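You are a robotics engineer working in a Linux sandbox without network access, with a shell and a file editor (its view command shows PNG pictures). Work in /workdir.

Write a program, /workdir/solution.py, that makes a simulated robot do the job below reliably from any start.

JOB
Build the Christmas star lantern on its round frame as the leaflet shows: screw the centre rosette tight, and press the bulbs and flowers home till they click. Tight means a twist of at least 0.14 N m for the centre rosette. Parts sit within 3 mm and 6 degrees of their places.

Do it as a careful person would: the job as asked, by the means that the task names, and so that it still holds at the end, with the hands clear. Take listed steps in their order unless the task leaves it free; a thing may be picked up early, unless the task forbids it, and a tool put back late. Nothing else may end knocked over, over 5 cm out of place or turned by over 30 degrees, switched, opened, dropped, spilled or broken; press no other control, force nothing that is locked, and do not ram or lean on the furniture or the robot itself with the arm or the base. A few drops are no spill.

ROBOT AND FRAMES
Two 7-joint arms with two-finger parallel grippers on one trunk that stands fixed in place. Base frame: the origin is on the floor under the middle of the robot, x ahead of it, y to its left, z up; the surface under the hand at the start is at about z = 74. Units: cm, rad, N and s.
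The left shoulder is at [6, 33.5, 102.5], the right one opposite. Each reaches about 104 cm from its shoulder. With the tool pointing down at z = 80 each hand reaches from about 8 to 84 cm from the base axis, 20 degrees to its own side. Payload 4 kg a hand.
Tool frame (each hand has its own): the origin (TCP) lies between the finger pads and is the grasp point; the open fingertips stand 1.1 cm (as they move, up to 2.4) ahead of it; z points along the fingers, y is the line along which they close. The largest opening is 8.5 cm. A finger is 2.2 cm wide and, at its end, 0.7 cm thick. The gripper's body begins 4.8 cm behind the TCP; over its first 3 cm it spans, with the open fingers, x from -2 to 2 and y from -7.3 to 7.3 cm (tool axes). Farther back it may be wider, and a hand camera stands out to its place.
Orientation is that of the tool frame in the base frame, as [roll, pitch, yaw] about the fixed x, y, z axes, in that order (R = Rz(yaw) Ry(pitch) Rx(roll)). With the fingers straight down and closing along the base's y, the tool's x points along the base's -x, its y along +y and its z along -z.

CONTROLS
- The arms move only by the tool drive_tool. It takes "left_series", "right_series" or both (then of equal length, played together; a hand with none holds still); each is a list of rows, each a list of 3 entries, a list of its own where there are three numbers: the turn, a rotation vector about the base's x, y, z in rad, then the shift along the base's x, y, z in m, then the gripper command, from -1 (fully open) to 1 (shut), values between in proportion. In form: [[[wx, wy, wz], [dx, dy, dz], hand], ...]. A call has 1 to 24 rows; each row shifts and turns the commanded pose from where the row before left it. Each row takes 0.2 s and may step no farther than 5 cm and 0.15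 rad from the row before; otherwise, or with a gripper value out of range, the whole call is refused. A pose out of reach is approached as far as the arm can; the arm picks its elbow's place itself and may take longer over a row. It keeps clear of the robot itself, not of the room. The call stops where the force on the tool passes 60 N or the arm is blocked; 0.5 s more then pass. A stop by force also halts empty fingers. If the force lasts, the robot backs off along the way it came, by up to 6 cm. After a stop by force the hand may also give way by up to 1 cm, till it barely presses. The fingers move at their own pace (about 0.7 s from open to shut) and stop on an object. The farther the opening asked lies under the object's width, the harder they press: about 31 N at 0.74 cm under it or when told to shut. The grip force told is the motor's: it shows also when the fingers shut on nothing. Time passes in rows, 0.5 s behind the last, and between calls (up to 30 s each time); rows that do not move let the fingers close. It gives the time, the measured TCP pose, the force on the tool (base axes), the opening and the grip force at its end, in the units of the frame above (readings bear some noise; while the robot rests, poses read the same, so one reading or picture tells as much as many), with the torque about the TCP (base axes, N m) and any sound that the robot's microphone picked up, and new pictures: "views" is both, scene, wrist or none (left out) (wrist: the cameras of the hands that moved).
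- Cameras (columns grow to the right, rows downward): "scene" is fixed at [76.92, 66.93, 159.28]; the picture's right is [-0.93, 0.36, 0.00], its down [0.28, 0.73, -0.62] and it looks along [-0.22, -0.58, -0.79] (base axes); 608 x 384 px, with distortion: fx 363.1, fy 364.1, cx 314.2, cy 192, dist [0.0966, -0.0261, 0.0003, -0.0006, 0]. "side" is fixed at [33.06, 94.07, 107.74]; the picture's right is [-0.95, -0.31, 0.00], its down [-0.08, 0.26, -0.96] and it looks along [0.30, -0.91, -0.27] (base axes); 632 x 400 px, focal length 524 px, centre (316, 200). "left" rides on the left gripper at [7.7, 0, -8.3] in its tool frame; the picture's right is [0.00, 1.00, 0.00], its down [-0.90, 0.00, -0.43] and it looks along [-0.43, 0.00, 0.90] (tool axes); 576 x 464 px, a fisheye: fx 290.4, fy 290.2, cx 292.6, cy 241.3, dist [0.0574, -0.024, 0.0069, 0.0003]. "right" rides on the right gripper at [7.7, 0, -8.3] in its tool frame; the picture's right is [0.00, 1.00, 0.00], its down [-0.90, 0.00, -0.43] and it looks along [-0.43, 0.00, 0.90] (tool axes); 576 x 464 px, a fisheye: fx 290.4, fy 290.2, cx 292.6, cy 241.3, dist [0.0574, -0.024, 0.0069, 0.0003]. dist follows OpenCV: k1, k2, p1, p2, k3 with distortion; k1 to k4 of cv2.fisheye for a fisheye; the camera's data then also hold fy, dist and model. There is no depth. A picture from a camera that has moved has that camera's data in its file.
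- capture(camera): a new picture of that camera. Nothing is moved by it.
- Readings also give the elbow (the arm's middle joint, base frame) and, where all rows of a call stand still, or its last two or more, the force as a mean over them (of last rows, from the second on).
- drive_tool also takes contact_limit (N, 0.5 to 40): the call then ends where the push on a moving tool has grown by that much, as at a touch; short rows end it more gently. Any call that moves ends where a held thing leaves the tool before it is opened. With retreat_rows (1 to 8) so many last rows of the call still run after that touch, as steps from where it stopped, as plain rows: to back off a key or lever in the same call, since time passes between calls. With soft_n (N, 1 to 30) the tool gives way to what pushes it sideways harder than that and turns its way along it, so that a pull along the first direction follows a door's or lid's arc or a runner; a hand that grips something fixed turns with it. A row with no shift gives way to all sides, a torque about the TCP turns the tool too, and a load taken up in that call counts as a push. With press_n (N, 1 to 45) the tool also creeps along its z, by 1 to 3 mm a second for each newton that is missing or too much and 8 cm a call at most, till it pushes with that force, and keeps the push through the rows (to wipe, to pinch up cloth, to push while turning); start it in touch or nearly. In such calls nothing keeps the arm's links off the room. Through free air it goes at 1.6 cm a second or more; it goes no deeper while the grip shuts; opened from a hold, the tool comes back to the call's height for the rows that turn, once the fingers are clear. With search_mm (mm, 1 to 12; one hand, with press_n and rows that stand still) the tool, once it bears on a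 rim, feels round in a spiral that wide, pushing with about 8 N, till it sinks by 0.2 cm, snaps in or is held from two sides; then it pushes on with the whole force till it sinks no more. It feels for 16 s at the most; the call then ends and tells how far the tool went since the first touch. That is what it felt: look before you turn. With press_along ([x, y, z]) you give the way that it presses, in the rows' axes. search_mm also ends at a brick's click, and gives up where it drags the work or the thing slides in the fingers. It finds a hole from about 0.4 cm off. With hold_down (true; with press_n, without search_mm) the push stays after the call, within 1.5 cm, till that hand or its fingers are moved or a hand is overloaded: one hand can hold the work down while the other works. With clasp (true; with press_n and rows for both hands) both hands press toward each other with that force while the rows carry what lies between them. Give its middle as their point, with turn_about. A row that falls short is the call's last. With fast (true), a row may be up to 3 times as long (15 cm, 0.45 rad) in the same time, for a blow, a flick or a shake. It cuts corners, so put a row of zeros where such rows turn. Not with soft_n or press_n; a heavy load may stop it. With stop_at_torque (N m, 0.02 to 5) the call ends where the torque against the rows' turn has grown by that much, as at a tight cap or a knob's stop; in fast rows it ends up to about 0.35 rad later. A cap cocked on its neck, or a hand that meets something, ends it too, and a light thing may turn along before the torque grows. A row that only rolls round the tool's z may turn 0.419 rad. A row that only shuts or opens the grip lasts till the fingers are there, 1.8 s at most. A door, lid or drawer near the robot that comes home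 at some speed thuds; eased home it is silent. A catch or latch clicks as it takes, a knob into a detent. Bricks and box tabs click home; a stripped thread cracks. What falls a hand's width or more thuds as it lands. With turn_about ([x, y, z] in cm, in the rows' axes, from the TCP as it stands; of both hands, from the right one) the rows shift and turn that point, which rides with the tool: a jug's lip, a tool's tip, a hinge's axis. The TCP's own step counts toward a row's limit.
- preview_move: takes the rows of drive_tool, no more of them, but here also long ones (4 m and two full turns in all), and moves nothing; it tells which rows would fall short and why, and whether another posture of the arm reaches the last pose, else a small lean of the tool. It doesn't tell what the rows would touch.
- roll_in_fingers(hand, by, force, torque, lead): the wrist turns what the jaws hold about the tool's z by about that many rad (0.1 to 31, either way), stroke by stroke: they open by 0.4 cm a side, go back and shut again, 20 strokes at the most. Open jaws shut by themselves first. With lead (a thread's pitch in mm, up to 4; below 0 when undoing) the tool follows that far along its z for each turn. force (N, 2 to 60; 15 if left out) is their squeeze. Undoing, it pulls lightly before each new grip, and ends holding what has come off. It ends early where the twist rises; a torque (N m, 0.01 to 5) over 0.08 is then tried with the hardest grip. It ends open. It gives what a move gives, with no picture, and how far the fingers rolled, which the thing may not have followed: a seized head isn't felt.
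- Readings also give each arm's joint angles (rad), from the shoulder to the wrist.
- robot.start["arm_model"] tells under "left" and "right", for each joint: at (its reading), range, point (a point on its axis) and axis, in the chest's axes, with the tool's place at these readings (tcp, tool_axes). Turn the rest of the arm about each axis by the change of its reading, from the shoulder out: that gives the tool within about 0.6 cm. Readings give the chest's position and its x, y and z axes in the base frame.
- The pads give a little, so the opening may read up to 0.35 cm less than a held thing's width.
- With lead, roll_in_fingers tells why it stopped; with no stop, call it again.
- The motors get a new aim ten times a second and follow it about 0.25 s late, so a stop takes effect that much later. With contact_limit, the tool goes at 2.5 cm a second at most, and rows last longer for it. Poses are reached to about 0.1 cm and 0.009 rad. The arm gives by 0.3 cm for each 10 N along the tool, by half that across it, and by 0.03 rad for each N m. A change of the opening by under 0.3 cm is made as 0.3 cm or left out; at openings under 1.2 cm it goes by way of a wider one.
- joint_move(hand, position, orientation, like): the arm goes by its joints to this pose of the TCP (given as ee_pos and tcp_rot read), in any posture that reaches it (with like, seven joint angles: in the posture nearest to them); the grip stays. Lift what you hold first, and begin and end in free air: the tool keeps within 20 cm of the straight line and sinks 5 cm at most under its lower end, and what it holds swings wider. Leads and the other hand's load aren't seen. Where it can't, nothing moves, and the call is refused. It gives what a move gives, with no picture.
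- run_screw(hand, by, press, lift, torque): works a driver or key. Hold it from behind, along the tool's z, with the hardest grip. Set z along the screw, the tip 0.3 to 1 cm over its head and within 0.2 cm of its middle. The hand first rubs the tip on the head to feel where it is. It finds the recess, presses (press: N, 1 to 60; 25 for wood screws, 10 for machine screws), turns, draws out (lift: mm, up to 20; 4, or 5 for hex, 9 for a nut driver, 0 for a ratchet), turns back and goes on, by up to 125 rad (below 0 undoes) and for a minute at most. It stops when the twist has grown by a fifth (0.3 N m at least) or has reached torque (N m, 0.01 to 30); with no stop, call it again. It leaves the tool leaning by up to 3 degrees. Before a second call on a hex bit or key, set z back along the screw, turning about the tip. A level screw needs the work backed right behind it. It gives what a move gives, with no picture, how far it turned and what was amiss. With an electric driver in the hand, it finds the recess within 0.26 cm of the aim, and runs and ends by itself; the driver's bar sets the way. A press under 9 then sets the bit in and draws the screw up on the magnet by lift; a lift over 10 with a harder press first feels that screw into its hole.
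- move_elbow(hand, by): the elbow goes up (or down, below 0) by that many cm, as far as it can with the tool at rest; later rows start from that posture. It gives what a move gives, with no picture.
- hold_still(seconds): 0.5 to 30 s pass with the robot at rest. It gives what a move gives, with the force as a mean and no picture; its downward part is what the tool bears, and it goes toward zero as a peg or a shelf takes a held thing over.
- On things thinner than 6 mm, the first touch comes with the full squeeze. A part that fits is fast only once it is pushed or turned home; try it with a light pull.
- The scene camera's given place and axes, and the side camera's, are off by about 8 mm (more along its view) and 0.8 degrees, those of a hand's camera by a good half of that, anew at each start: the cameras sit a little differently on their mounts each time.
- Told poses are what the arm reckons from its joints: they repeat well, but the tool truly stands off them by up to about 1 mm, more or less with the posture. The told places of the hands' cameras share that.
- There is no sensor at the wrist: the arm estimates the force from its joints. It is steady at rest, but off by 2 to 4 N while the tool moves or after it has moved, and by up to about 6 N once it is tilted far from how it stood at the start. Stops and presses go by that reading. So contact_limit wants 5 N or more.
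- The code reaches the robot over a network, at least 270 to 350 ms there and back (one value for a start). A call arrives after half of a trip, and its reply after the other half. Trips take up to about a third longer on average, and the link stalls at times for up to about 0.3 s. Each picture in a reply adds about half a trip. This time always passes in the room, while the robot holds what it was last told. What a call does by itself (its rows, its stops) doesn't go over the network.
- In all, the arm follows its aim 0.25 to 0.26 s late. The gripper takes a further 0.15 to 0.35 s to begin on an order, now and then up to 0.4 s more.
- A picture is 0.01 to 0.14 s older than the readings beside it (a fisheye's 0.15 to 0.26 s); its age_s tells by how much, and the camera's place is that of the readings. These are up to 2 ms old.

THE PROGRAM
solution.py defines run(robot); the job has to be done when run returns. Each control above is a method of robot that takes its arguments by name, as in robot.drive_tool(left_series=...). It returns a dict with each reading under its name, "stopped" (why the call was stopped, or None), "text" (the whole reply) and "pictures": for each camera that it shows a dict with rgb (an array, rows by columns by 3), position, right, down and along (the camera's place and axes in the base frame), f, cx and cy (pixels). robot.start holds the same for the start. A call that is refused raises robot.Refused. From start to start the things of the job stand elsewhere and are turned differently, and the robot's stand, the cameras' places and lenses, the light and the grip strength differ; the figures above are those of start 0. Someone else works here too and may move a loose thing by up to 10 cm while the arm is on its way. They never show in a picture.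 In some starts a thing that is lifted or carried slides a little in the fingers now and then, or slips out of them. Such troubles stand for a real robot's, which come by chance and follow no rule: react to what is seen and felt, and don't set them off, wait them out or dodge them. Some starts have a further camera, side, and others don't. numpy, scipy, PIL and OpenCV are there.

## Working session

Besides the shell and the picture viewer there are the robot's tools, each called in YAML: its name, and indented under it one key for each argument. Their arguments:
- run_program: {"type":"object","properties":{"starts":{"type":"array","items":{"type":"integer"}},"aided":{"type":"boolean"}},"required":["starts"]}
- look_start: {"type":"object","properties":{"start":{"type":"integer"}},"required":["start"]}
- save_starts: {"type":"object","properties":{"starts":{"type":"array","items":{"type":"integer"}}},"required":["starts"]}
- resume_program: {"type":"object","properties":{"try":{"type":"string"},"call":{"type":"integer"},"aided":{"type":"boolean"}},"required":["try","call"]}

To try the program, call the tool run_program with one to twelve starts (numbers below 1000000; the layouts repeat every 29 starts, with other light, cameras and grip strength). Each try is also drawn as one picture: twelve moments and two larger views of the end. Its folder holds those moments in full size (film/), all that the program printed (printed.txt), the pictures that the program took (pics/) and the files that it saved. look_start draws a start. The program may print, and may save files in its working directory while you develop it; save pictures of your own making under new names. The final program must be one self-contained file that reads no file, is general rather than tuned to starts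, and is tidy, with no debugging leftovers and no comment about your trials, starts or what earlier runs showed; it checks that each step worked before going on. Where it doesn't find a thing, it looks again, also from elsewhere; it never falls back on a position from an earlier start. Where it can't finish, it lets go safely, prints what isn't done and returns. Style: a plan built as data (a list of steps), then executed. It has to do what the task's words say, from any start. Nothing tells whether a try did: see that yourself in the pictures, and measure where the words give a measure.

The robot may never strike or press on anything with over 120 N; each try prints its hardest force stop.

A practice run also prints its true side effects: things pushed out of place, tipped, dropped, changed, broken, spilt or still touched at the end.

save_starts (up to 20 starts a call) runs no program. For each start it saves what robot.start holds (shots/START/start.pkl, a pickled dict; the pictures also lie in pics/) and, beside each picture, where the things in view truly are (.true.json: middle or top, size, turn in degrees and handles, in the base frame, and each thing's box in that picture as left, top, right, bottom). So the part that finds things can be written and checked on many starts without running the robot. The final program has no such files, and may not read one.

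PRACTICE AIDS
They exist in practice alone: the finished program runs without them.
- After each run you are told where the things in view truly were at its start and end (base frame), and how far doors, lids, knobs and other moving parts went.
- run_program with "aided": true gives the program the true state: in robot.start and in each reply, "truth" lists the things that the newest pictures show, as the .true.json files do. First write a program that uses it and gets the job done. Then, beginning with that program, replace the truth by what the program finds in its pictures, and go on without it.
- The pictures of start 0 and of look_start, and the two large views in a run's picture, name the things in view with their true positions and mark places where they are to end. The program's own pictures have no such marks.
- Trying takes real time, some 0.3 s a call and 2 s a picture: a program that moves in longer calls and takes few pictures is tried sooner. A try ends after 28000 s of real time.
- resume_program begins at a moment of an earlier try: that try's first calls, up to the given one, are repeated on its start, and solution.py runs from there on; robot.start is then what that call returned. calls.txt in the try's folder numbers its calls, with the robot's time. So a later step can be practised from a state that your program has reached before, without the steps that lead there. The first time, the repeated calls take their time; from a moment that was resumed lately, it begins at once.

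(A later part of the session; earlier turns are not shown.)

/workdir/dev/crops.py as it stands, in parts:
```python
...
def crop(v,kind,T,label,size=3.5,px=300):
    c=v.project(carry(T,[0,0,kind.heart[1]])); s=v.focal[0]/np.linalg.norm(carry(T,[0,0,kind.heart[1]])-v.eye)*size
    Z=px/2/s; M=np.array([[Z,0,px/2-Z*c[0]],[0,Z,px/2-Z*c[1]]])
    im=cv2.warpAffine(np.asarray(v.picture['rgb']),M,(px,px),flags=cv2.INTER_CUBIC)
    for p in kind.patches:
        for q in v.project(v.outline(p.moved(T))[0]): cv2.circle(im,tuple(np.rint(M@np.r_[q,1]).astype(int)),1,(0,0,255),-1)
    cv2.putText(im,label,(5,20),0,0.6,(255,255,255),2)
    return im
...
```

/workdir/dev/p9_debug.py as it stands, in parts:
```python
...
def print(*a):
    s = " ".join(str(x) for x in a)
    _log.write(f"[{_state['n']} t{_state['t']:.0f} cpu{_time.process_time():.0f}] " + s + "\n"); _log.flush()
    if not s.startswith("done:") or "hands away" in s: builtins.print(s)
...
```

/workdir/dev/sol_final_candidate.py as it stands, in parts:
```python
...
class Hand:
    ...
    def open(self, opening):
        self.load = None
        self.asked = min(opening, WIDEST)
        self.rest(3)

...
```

View /workdir/runs/040_start5001/film.png

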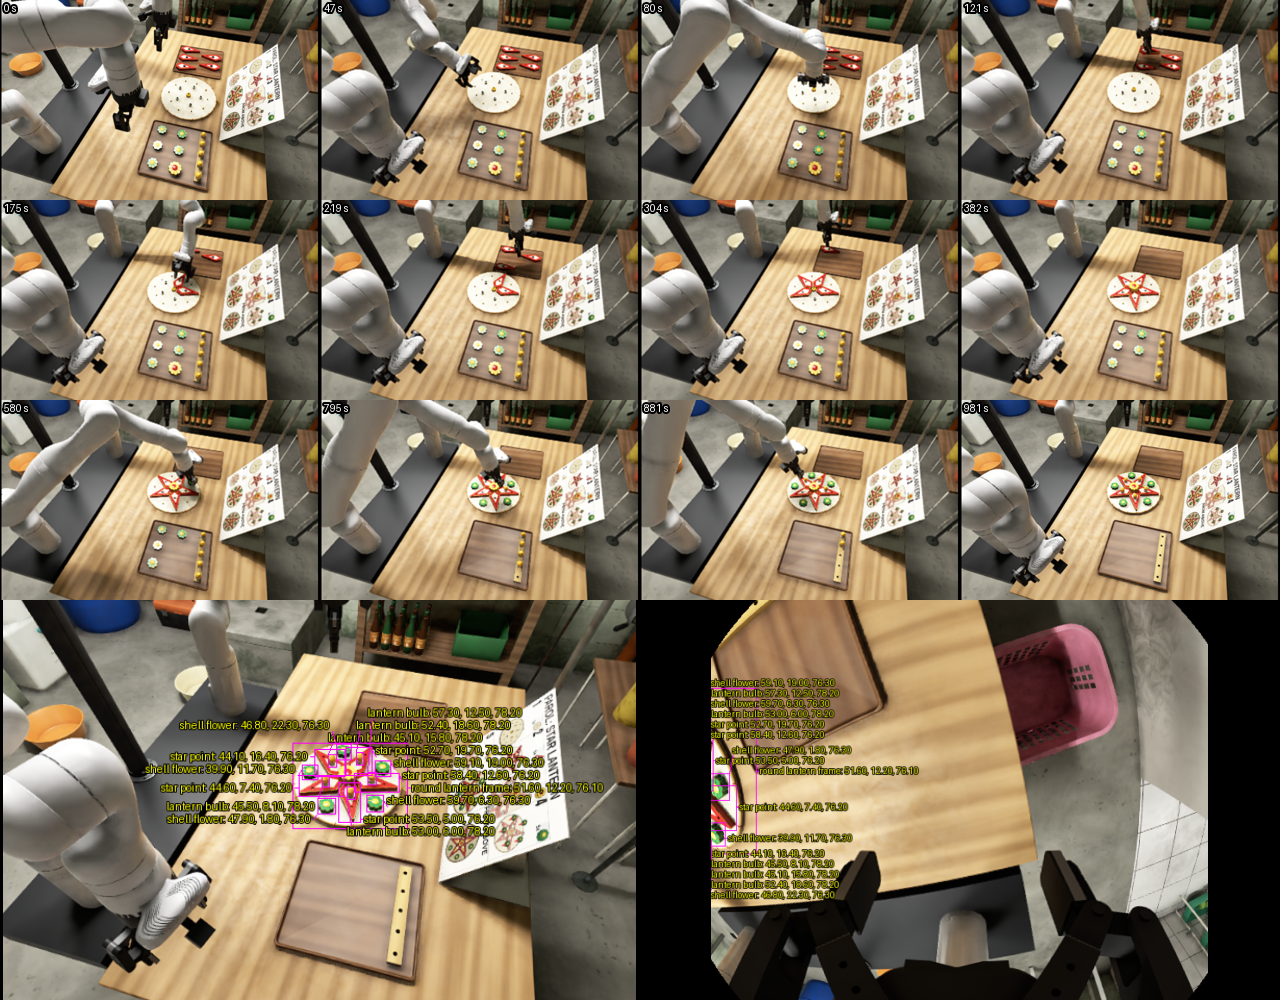

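```bash
cd /workdir && cat > /tmp/m.py <<'E'
import numpy as np
# frame x y yaw | points x y yaw | bulbs x y | flowers x y yaw   (true end values of run 040)
D={
5000:"65.2 9.0 -90|66.6 1.7 -162 66.7 16.3 -18 72.0 8.9 -90 58.0 4.4 126 58.0 13.6 53|66.3 2.7 58.9 5.1 59.0 12.9 66.3 15.3 70.9 9.0|53.5 9.0 -45 60.9 -1.3 -90 73.0 2.6 -45 73.0 15.3 -45 61.0 19.3 -46",
5001:"51.6 12.2 -87|53.5 5.0 -159 58.4 12.6 -87 44.6 7.4 128 44.1 16.4 57 52.7 19.7 -15|53.0 6.0 45.5 8.1 45.1 15.8 52.4 18.6 57.3 12.5|39.9 11.7 -87 47.9 1.8 -87 59.7 6.3 -87 46.8 22.3 -43 59.1 19.0 -42",
5002:"59.7 10.7 -86|61.6 3.5 -158 52.8 5.7 129 66.5 11.1 -86 52.2 14.8 58 60.6 18.1 -15|61.2 4.5 53.7 6.4 53.2 14.2 60.4 17.0 65.3 11.0|48.0 9.9 -86 56.1 0.2 -86 67.9 4.8 4 67.1 17.5 -42 54.8 20.7 -42",
5003:"70.7 5.4 -90|72.2 -1.9 -162 77.5 5.5 -88 72.1 12.8 -17 63.5 0.8 126 63.5 9.9 54|71.8 -0.8 64.5 1.5 64.4 9.3 76.4 5.5 71.8 11.7|59.0 5.4 -89 66.5 -4.8 -45 78.5 -0.9 -44 78.5 11.8 -90 66.4 15.7 -45",
5004:"64.4 -0.3 -87|71.2 0.0 -87 57.5 -5.2 129 66.2 -7.6 -159 65.5 7.1 -15 57.0 3.9 56|65.8 -6.6 58.0 3.2 70.1 -0.1 65.2 6.0 58.3 -4.5|52.7 -0.9 -42 72.5 -6.3 -87 60.6 -10.8 -87 59.6 9.7 -42 71.9 6.4 -43",
5005:"59.6 -4.6 -91|66.4 -4.8 -91 52.4 -9.0 125 61.0 -12.0 -164 61.3 2.8 -19 52.6 0.1 53|60.9 1.6 53.4 -0.6 53.3 -8.4 60.6 -10.9 65.3 -4.7|55.2 -14.8 -91 67.3 -11.1 -91 47.9 -4.4 -46 55.6 5.7 -46 67.6 1.6 -46",
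5006:"65.4 10.3 -87|67.3 3.1 -159 66.5 17.7 -15 72.2 10.7 -87 58.5 5.4 129 58.0 14.5 57|66.8 4.1 59.4 6.1 59.0 13.9 66.2 16.7 71.1 10.6|53.7 9.7 -42 61.7 -0.1 -87 73.5 4.4 -42 72.9 17.1 -42 60.6 20.4 -42",
5007:"64.7 15.3 -88|66.4 8.0 -160 65.9 22.7 -16 71.6 15.5 -88 57.7 10.5 128 57.4 19.6 56|66.0 9.0 58.6 11.2 58.3 19.0 65.6 21.6 70.4 15.4|53.0 14.9 -88 60.8 4.9 -43 72.7 9.2 -44 72.3 21.9 -43 60.2 25.4 -43",
5008:"65.3 6.3 -91|66.8 -1.0 -163 66.9 13.7 -19 72.2 6.3 -91 58.1 1.9 126 58.3 11.0 53|66.4 0.1 59.0 2.6 59.1 10.3 66.6 12.6 71.0 6.3|73.1 -0.1 -90 53.6 6.5 -91 60.9 -3.9 -1 73.3 12.6 -90 61.2 16.7 -45",
5009:"59.4 -5.6 -90|52.2 -10.2 126 66.3 -5.6 -90 60.9 -13.0 -162 61.0 1.7 -18 52.3 -1.1 54|53.2 -1.7 60.6 0.7 60.6 -11.9 53.2 -9.5 65.1 -5.6|47.7 -5.6 -90 67.3 -12.0 -135 55.2 -15.9 -45 67.3 0.7 -45 55.2 4.7 -45",
5010:"65.5 5.6 -90|67.0 -1.8 -162 72.4 5.6 -90 58.4 1.0 126 58.3 10.1 54 66.9 13.0 -18|66.6 -0.7 59.3 1.7 59.3 9.4 71.2 5.6 66.6 11.9|53.8 5.6 -45 61.3 -4.7 -90 73.3 -0.8 -45 73.3 11.9 -45 61.3 15.8 -45",
5011:"65.0 15.1 -91|66.2 7.7 -164 66.6 22.3 -19 71.8 14.9 -92 57.7 10.7 125 57.9 19.8 52|65.9 8.8 58.6 11.3 58.8 19.1 66.3 21.3 70.6 14.9|53.3 15.4 -91 60.4 4.9 -47 72.6 8.5 -46 73.0 21.2 -46 61.0 25.4 -47"}
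w=lambda a,p:(a+p/2)%p-p/2
for s,t in D.items():
    f,p,b,fl=[np.array(x.split(),float) for x in t.split('|')]
    p=p.reshape(5,3); b=b.reshape(5,2); fl=fl.reshape(5,3)
    a=np.radians(f[2]+90); c=f[0]+1j*f[1]-0.9*np.exp(1j*a)
    def off(P,r,first):
        z=(P[:,0]+1j*P[:,1]-c); seats=r*np.exp(1j*(a+np.radians(first+72*np.arange(5))))
        d=np.abs(z[:,None]-seats); assert len(set(d.argmin(1)))==5
        return d.min(1).max()*10
    print(s,'mm: point %.1f bulb %.1f flower %.1f'%(off(p,7.75,0),off(b,6.6,0),off(fl,10.8,36)),'deg: point',np.abs(w(p[:,2]-f[2],72)).max(),'flower',np.abs(w(fl[:,2]-f[2],45)).max())
E
python /tmp/m.py; python - <<'E'
from PIL import Image; import glob,numpy as np
tiles=[]
for s in range(5000,5012):
    f=sorted(glob.glob(f'/workdir/runs/040_start{s}/pics/*.png'),key=lambda n:int(n.split('/')[-1].split('_')[0]))[-1]
    tiles.append(np.array(Image.open(f).convert('RGB').crop((108,10,468,330))))
Image.fromarray(np.vstack([np.hstack(tiles[i:i+4]) for i in (0,4,8)])).save('/workdir/dev/m1.png')
E
```

```text
5000 mm: point 1.2 bulb 0.6 flower 0.7 deg: point 1.0 flower 1.0
5001 mm: point 1.5 bulb 1.2 flower 1.1 deg: point 1.0 flower 1.0
5002 mm: point 1.2 bulb 1.3 flower 1.3 deg: point 1.0 flower 1.0
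5003 mm: point 1.1 bulb 1.0 flower 0.8 deg: point 2.0 flower 1.0
5004 mm: point 0.8 bulb 1.1 flower 1.1 deg: point 1.0 flower 1.0
5005 mm: point 1.0 bulb 0.8 flower 0.7 deg: point 1.0 flower 0.0
5006 mm: point 0.9 bulb 0.7 flower 0.8 deg: point 0.0 flower 0.0
5007 mm: point 0.7 bulb 1.0 flower 0.9 deg: point 0.0 flower 1.0
5008 mm: point 1.6 bulb 1.2 flower 1.1 deg: point 1.0 flower 1.0
5009 mm: point 1.3 bulb 0.6 flower 0.8 deg: point 0.0 flower 0.0
5010 mm: point 1.0 bulb 0.9 flower 0.8 deg: point 0.0 flower 0.0
5011 mm: point 1.7 bulb 1.4 flower 1.8 deg: point 1.0 flower 1.0
```

View /workdir/dev/m1.png

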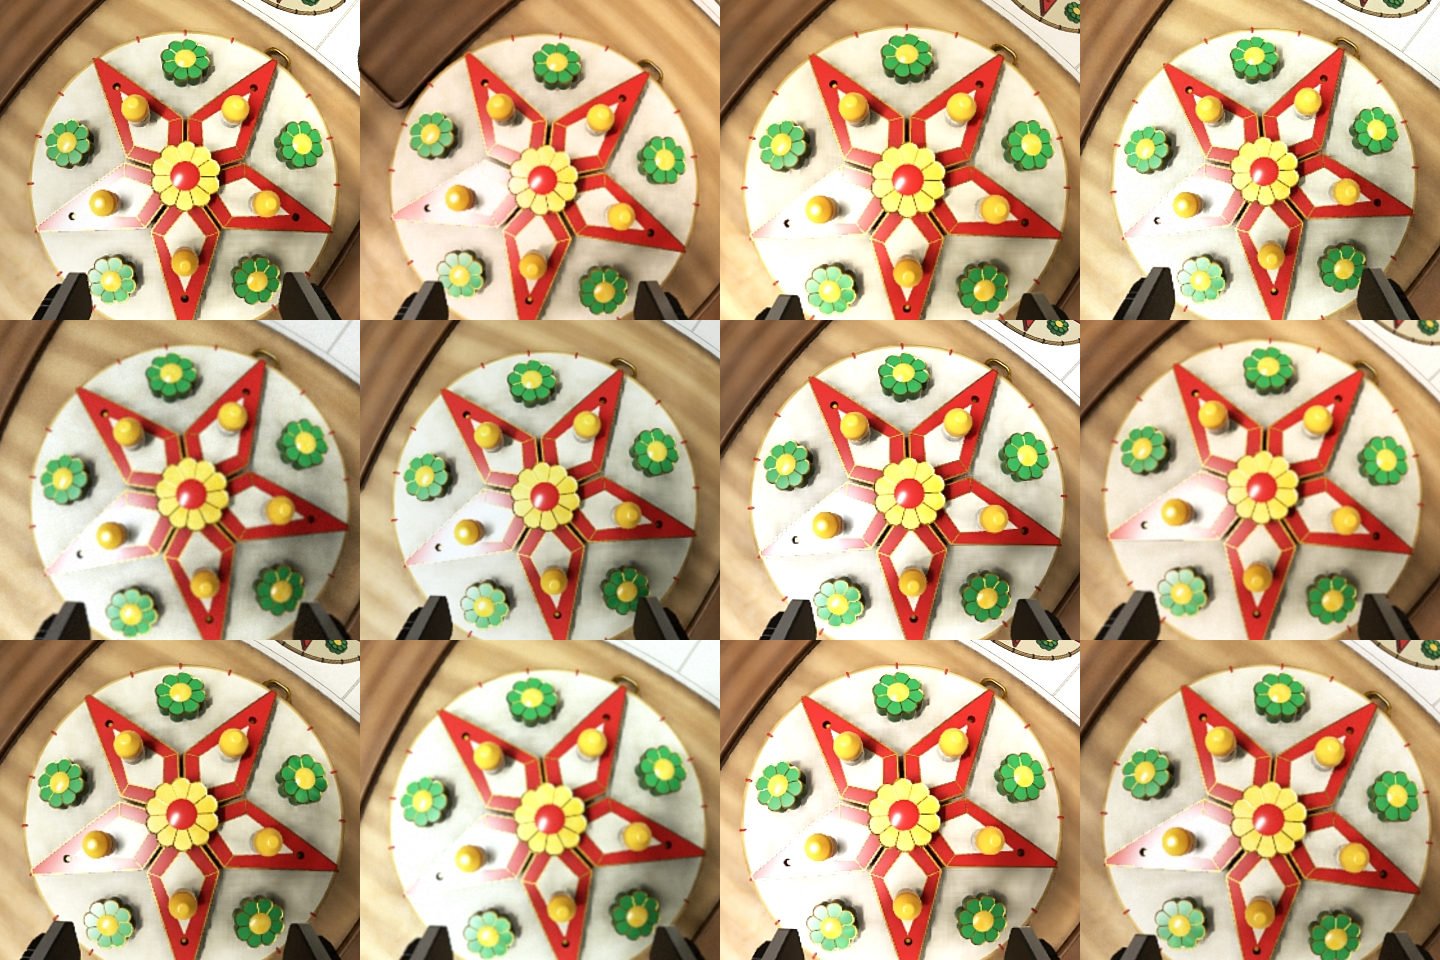

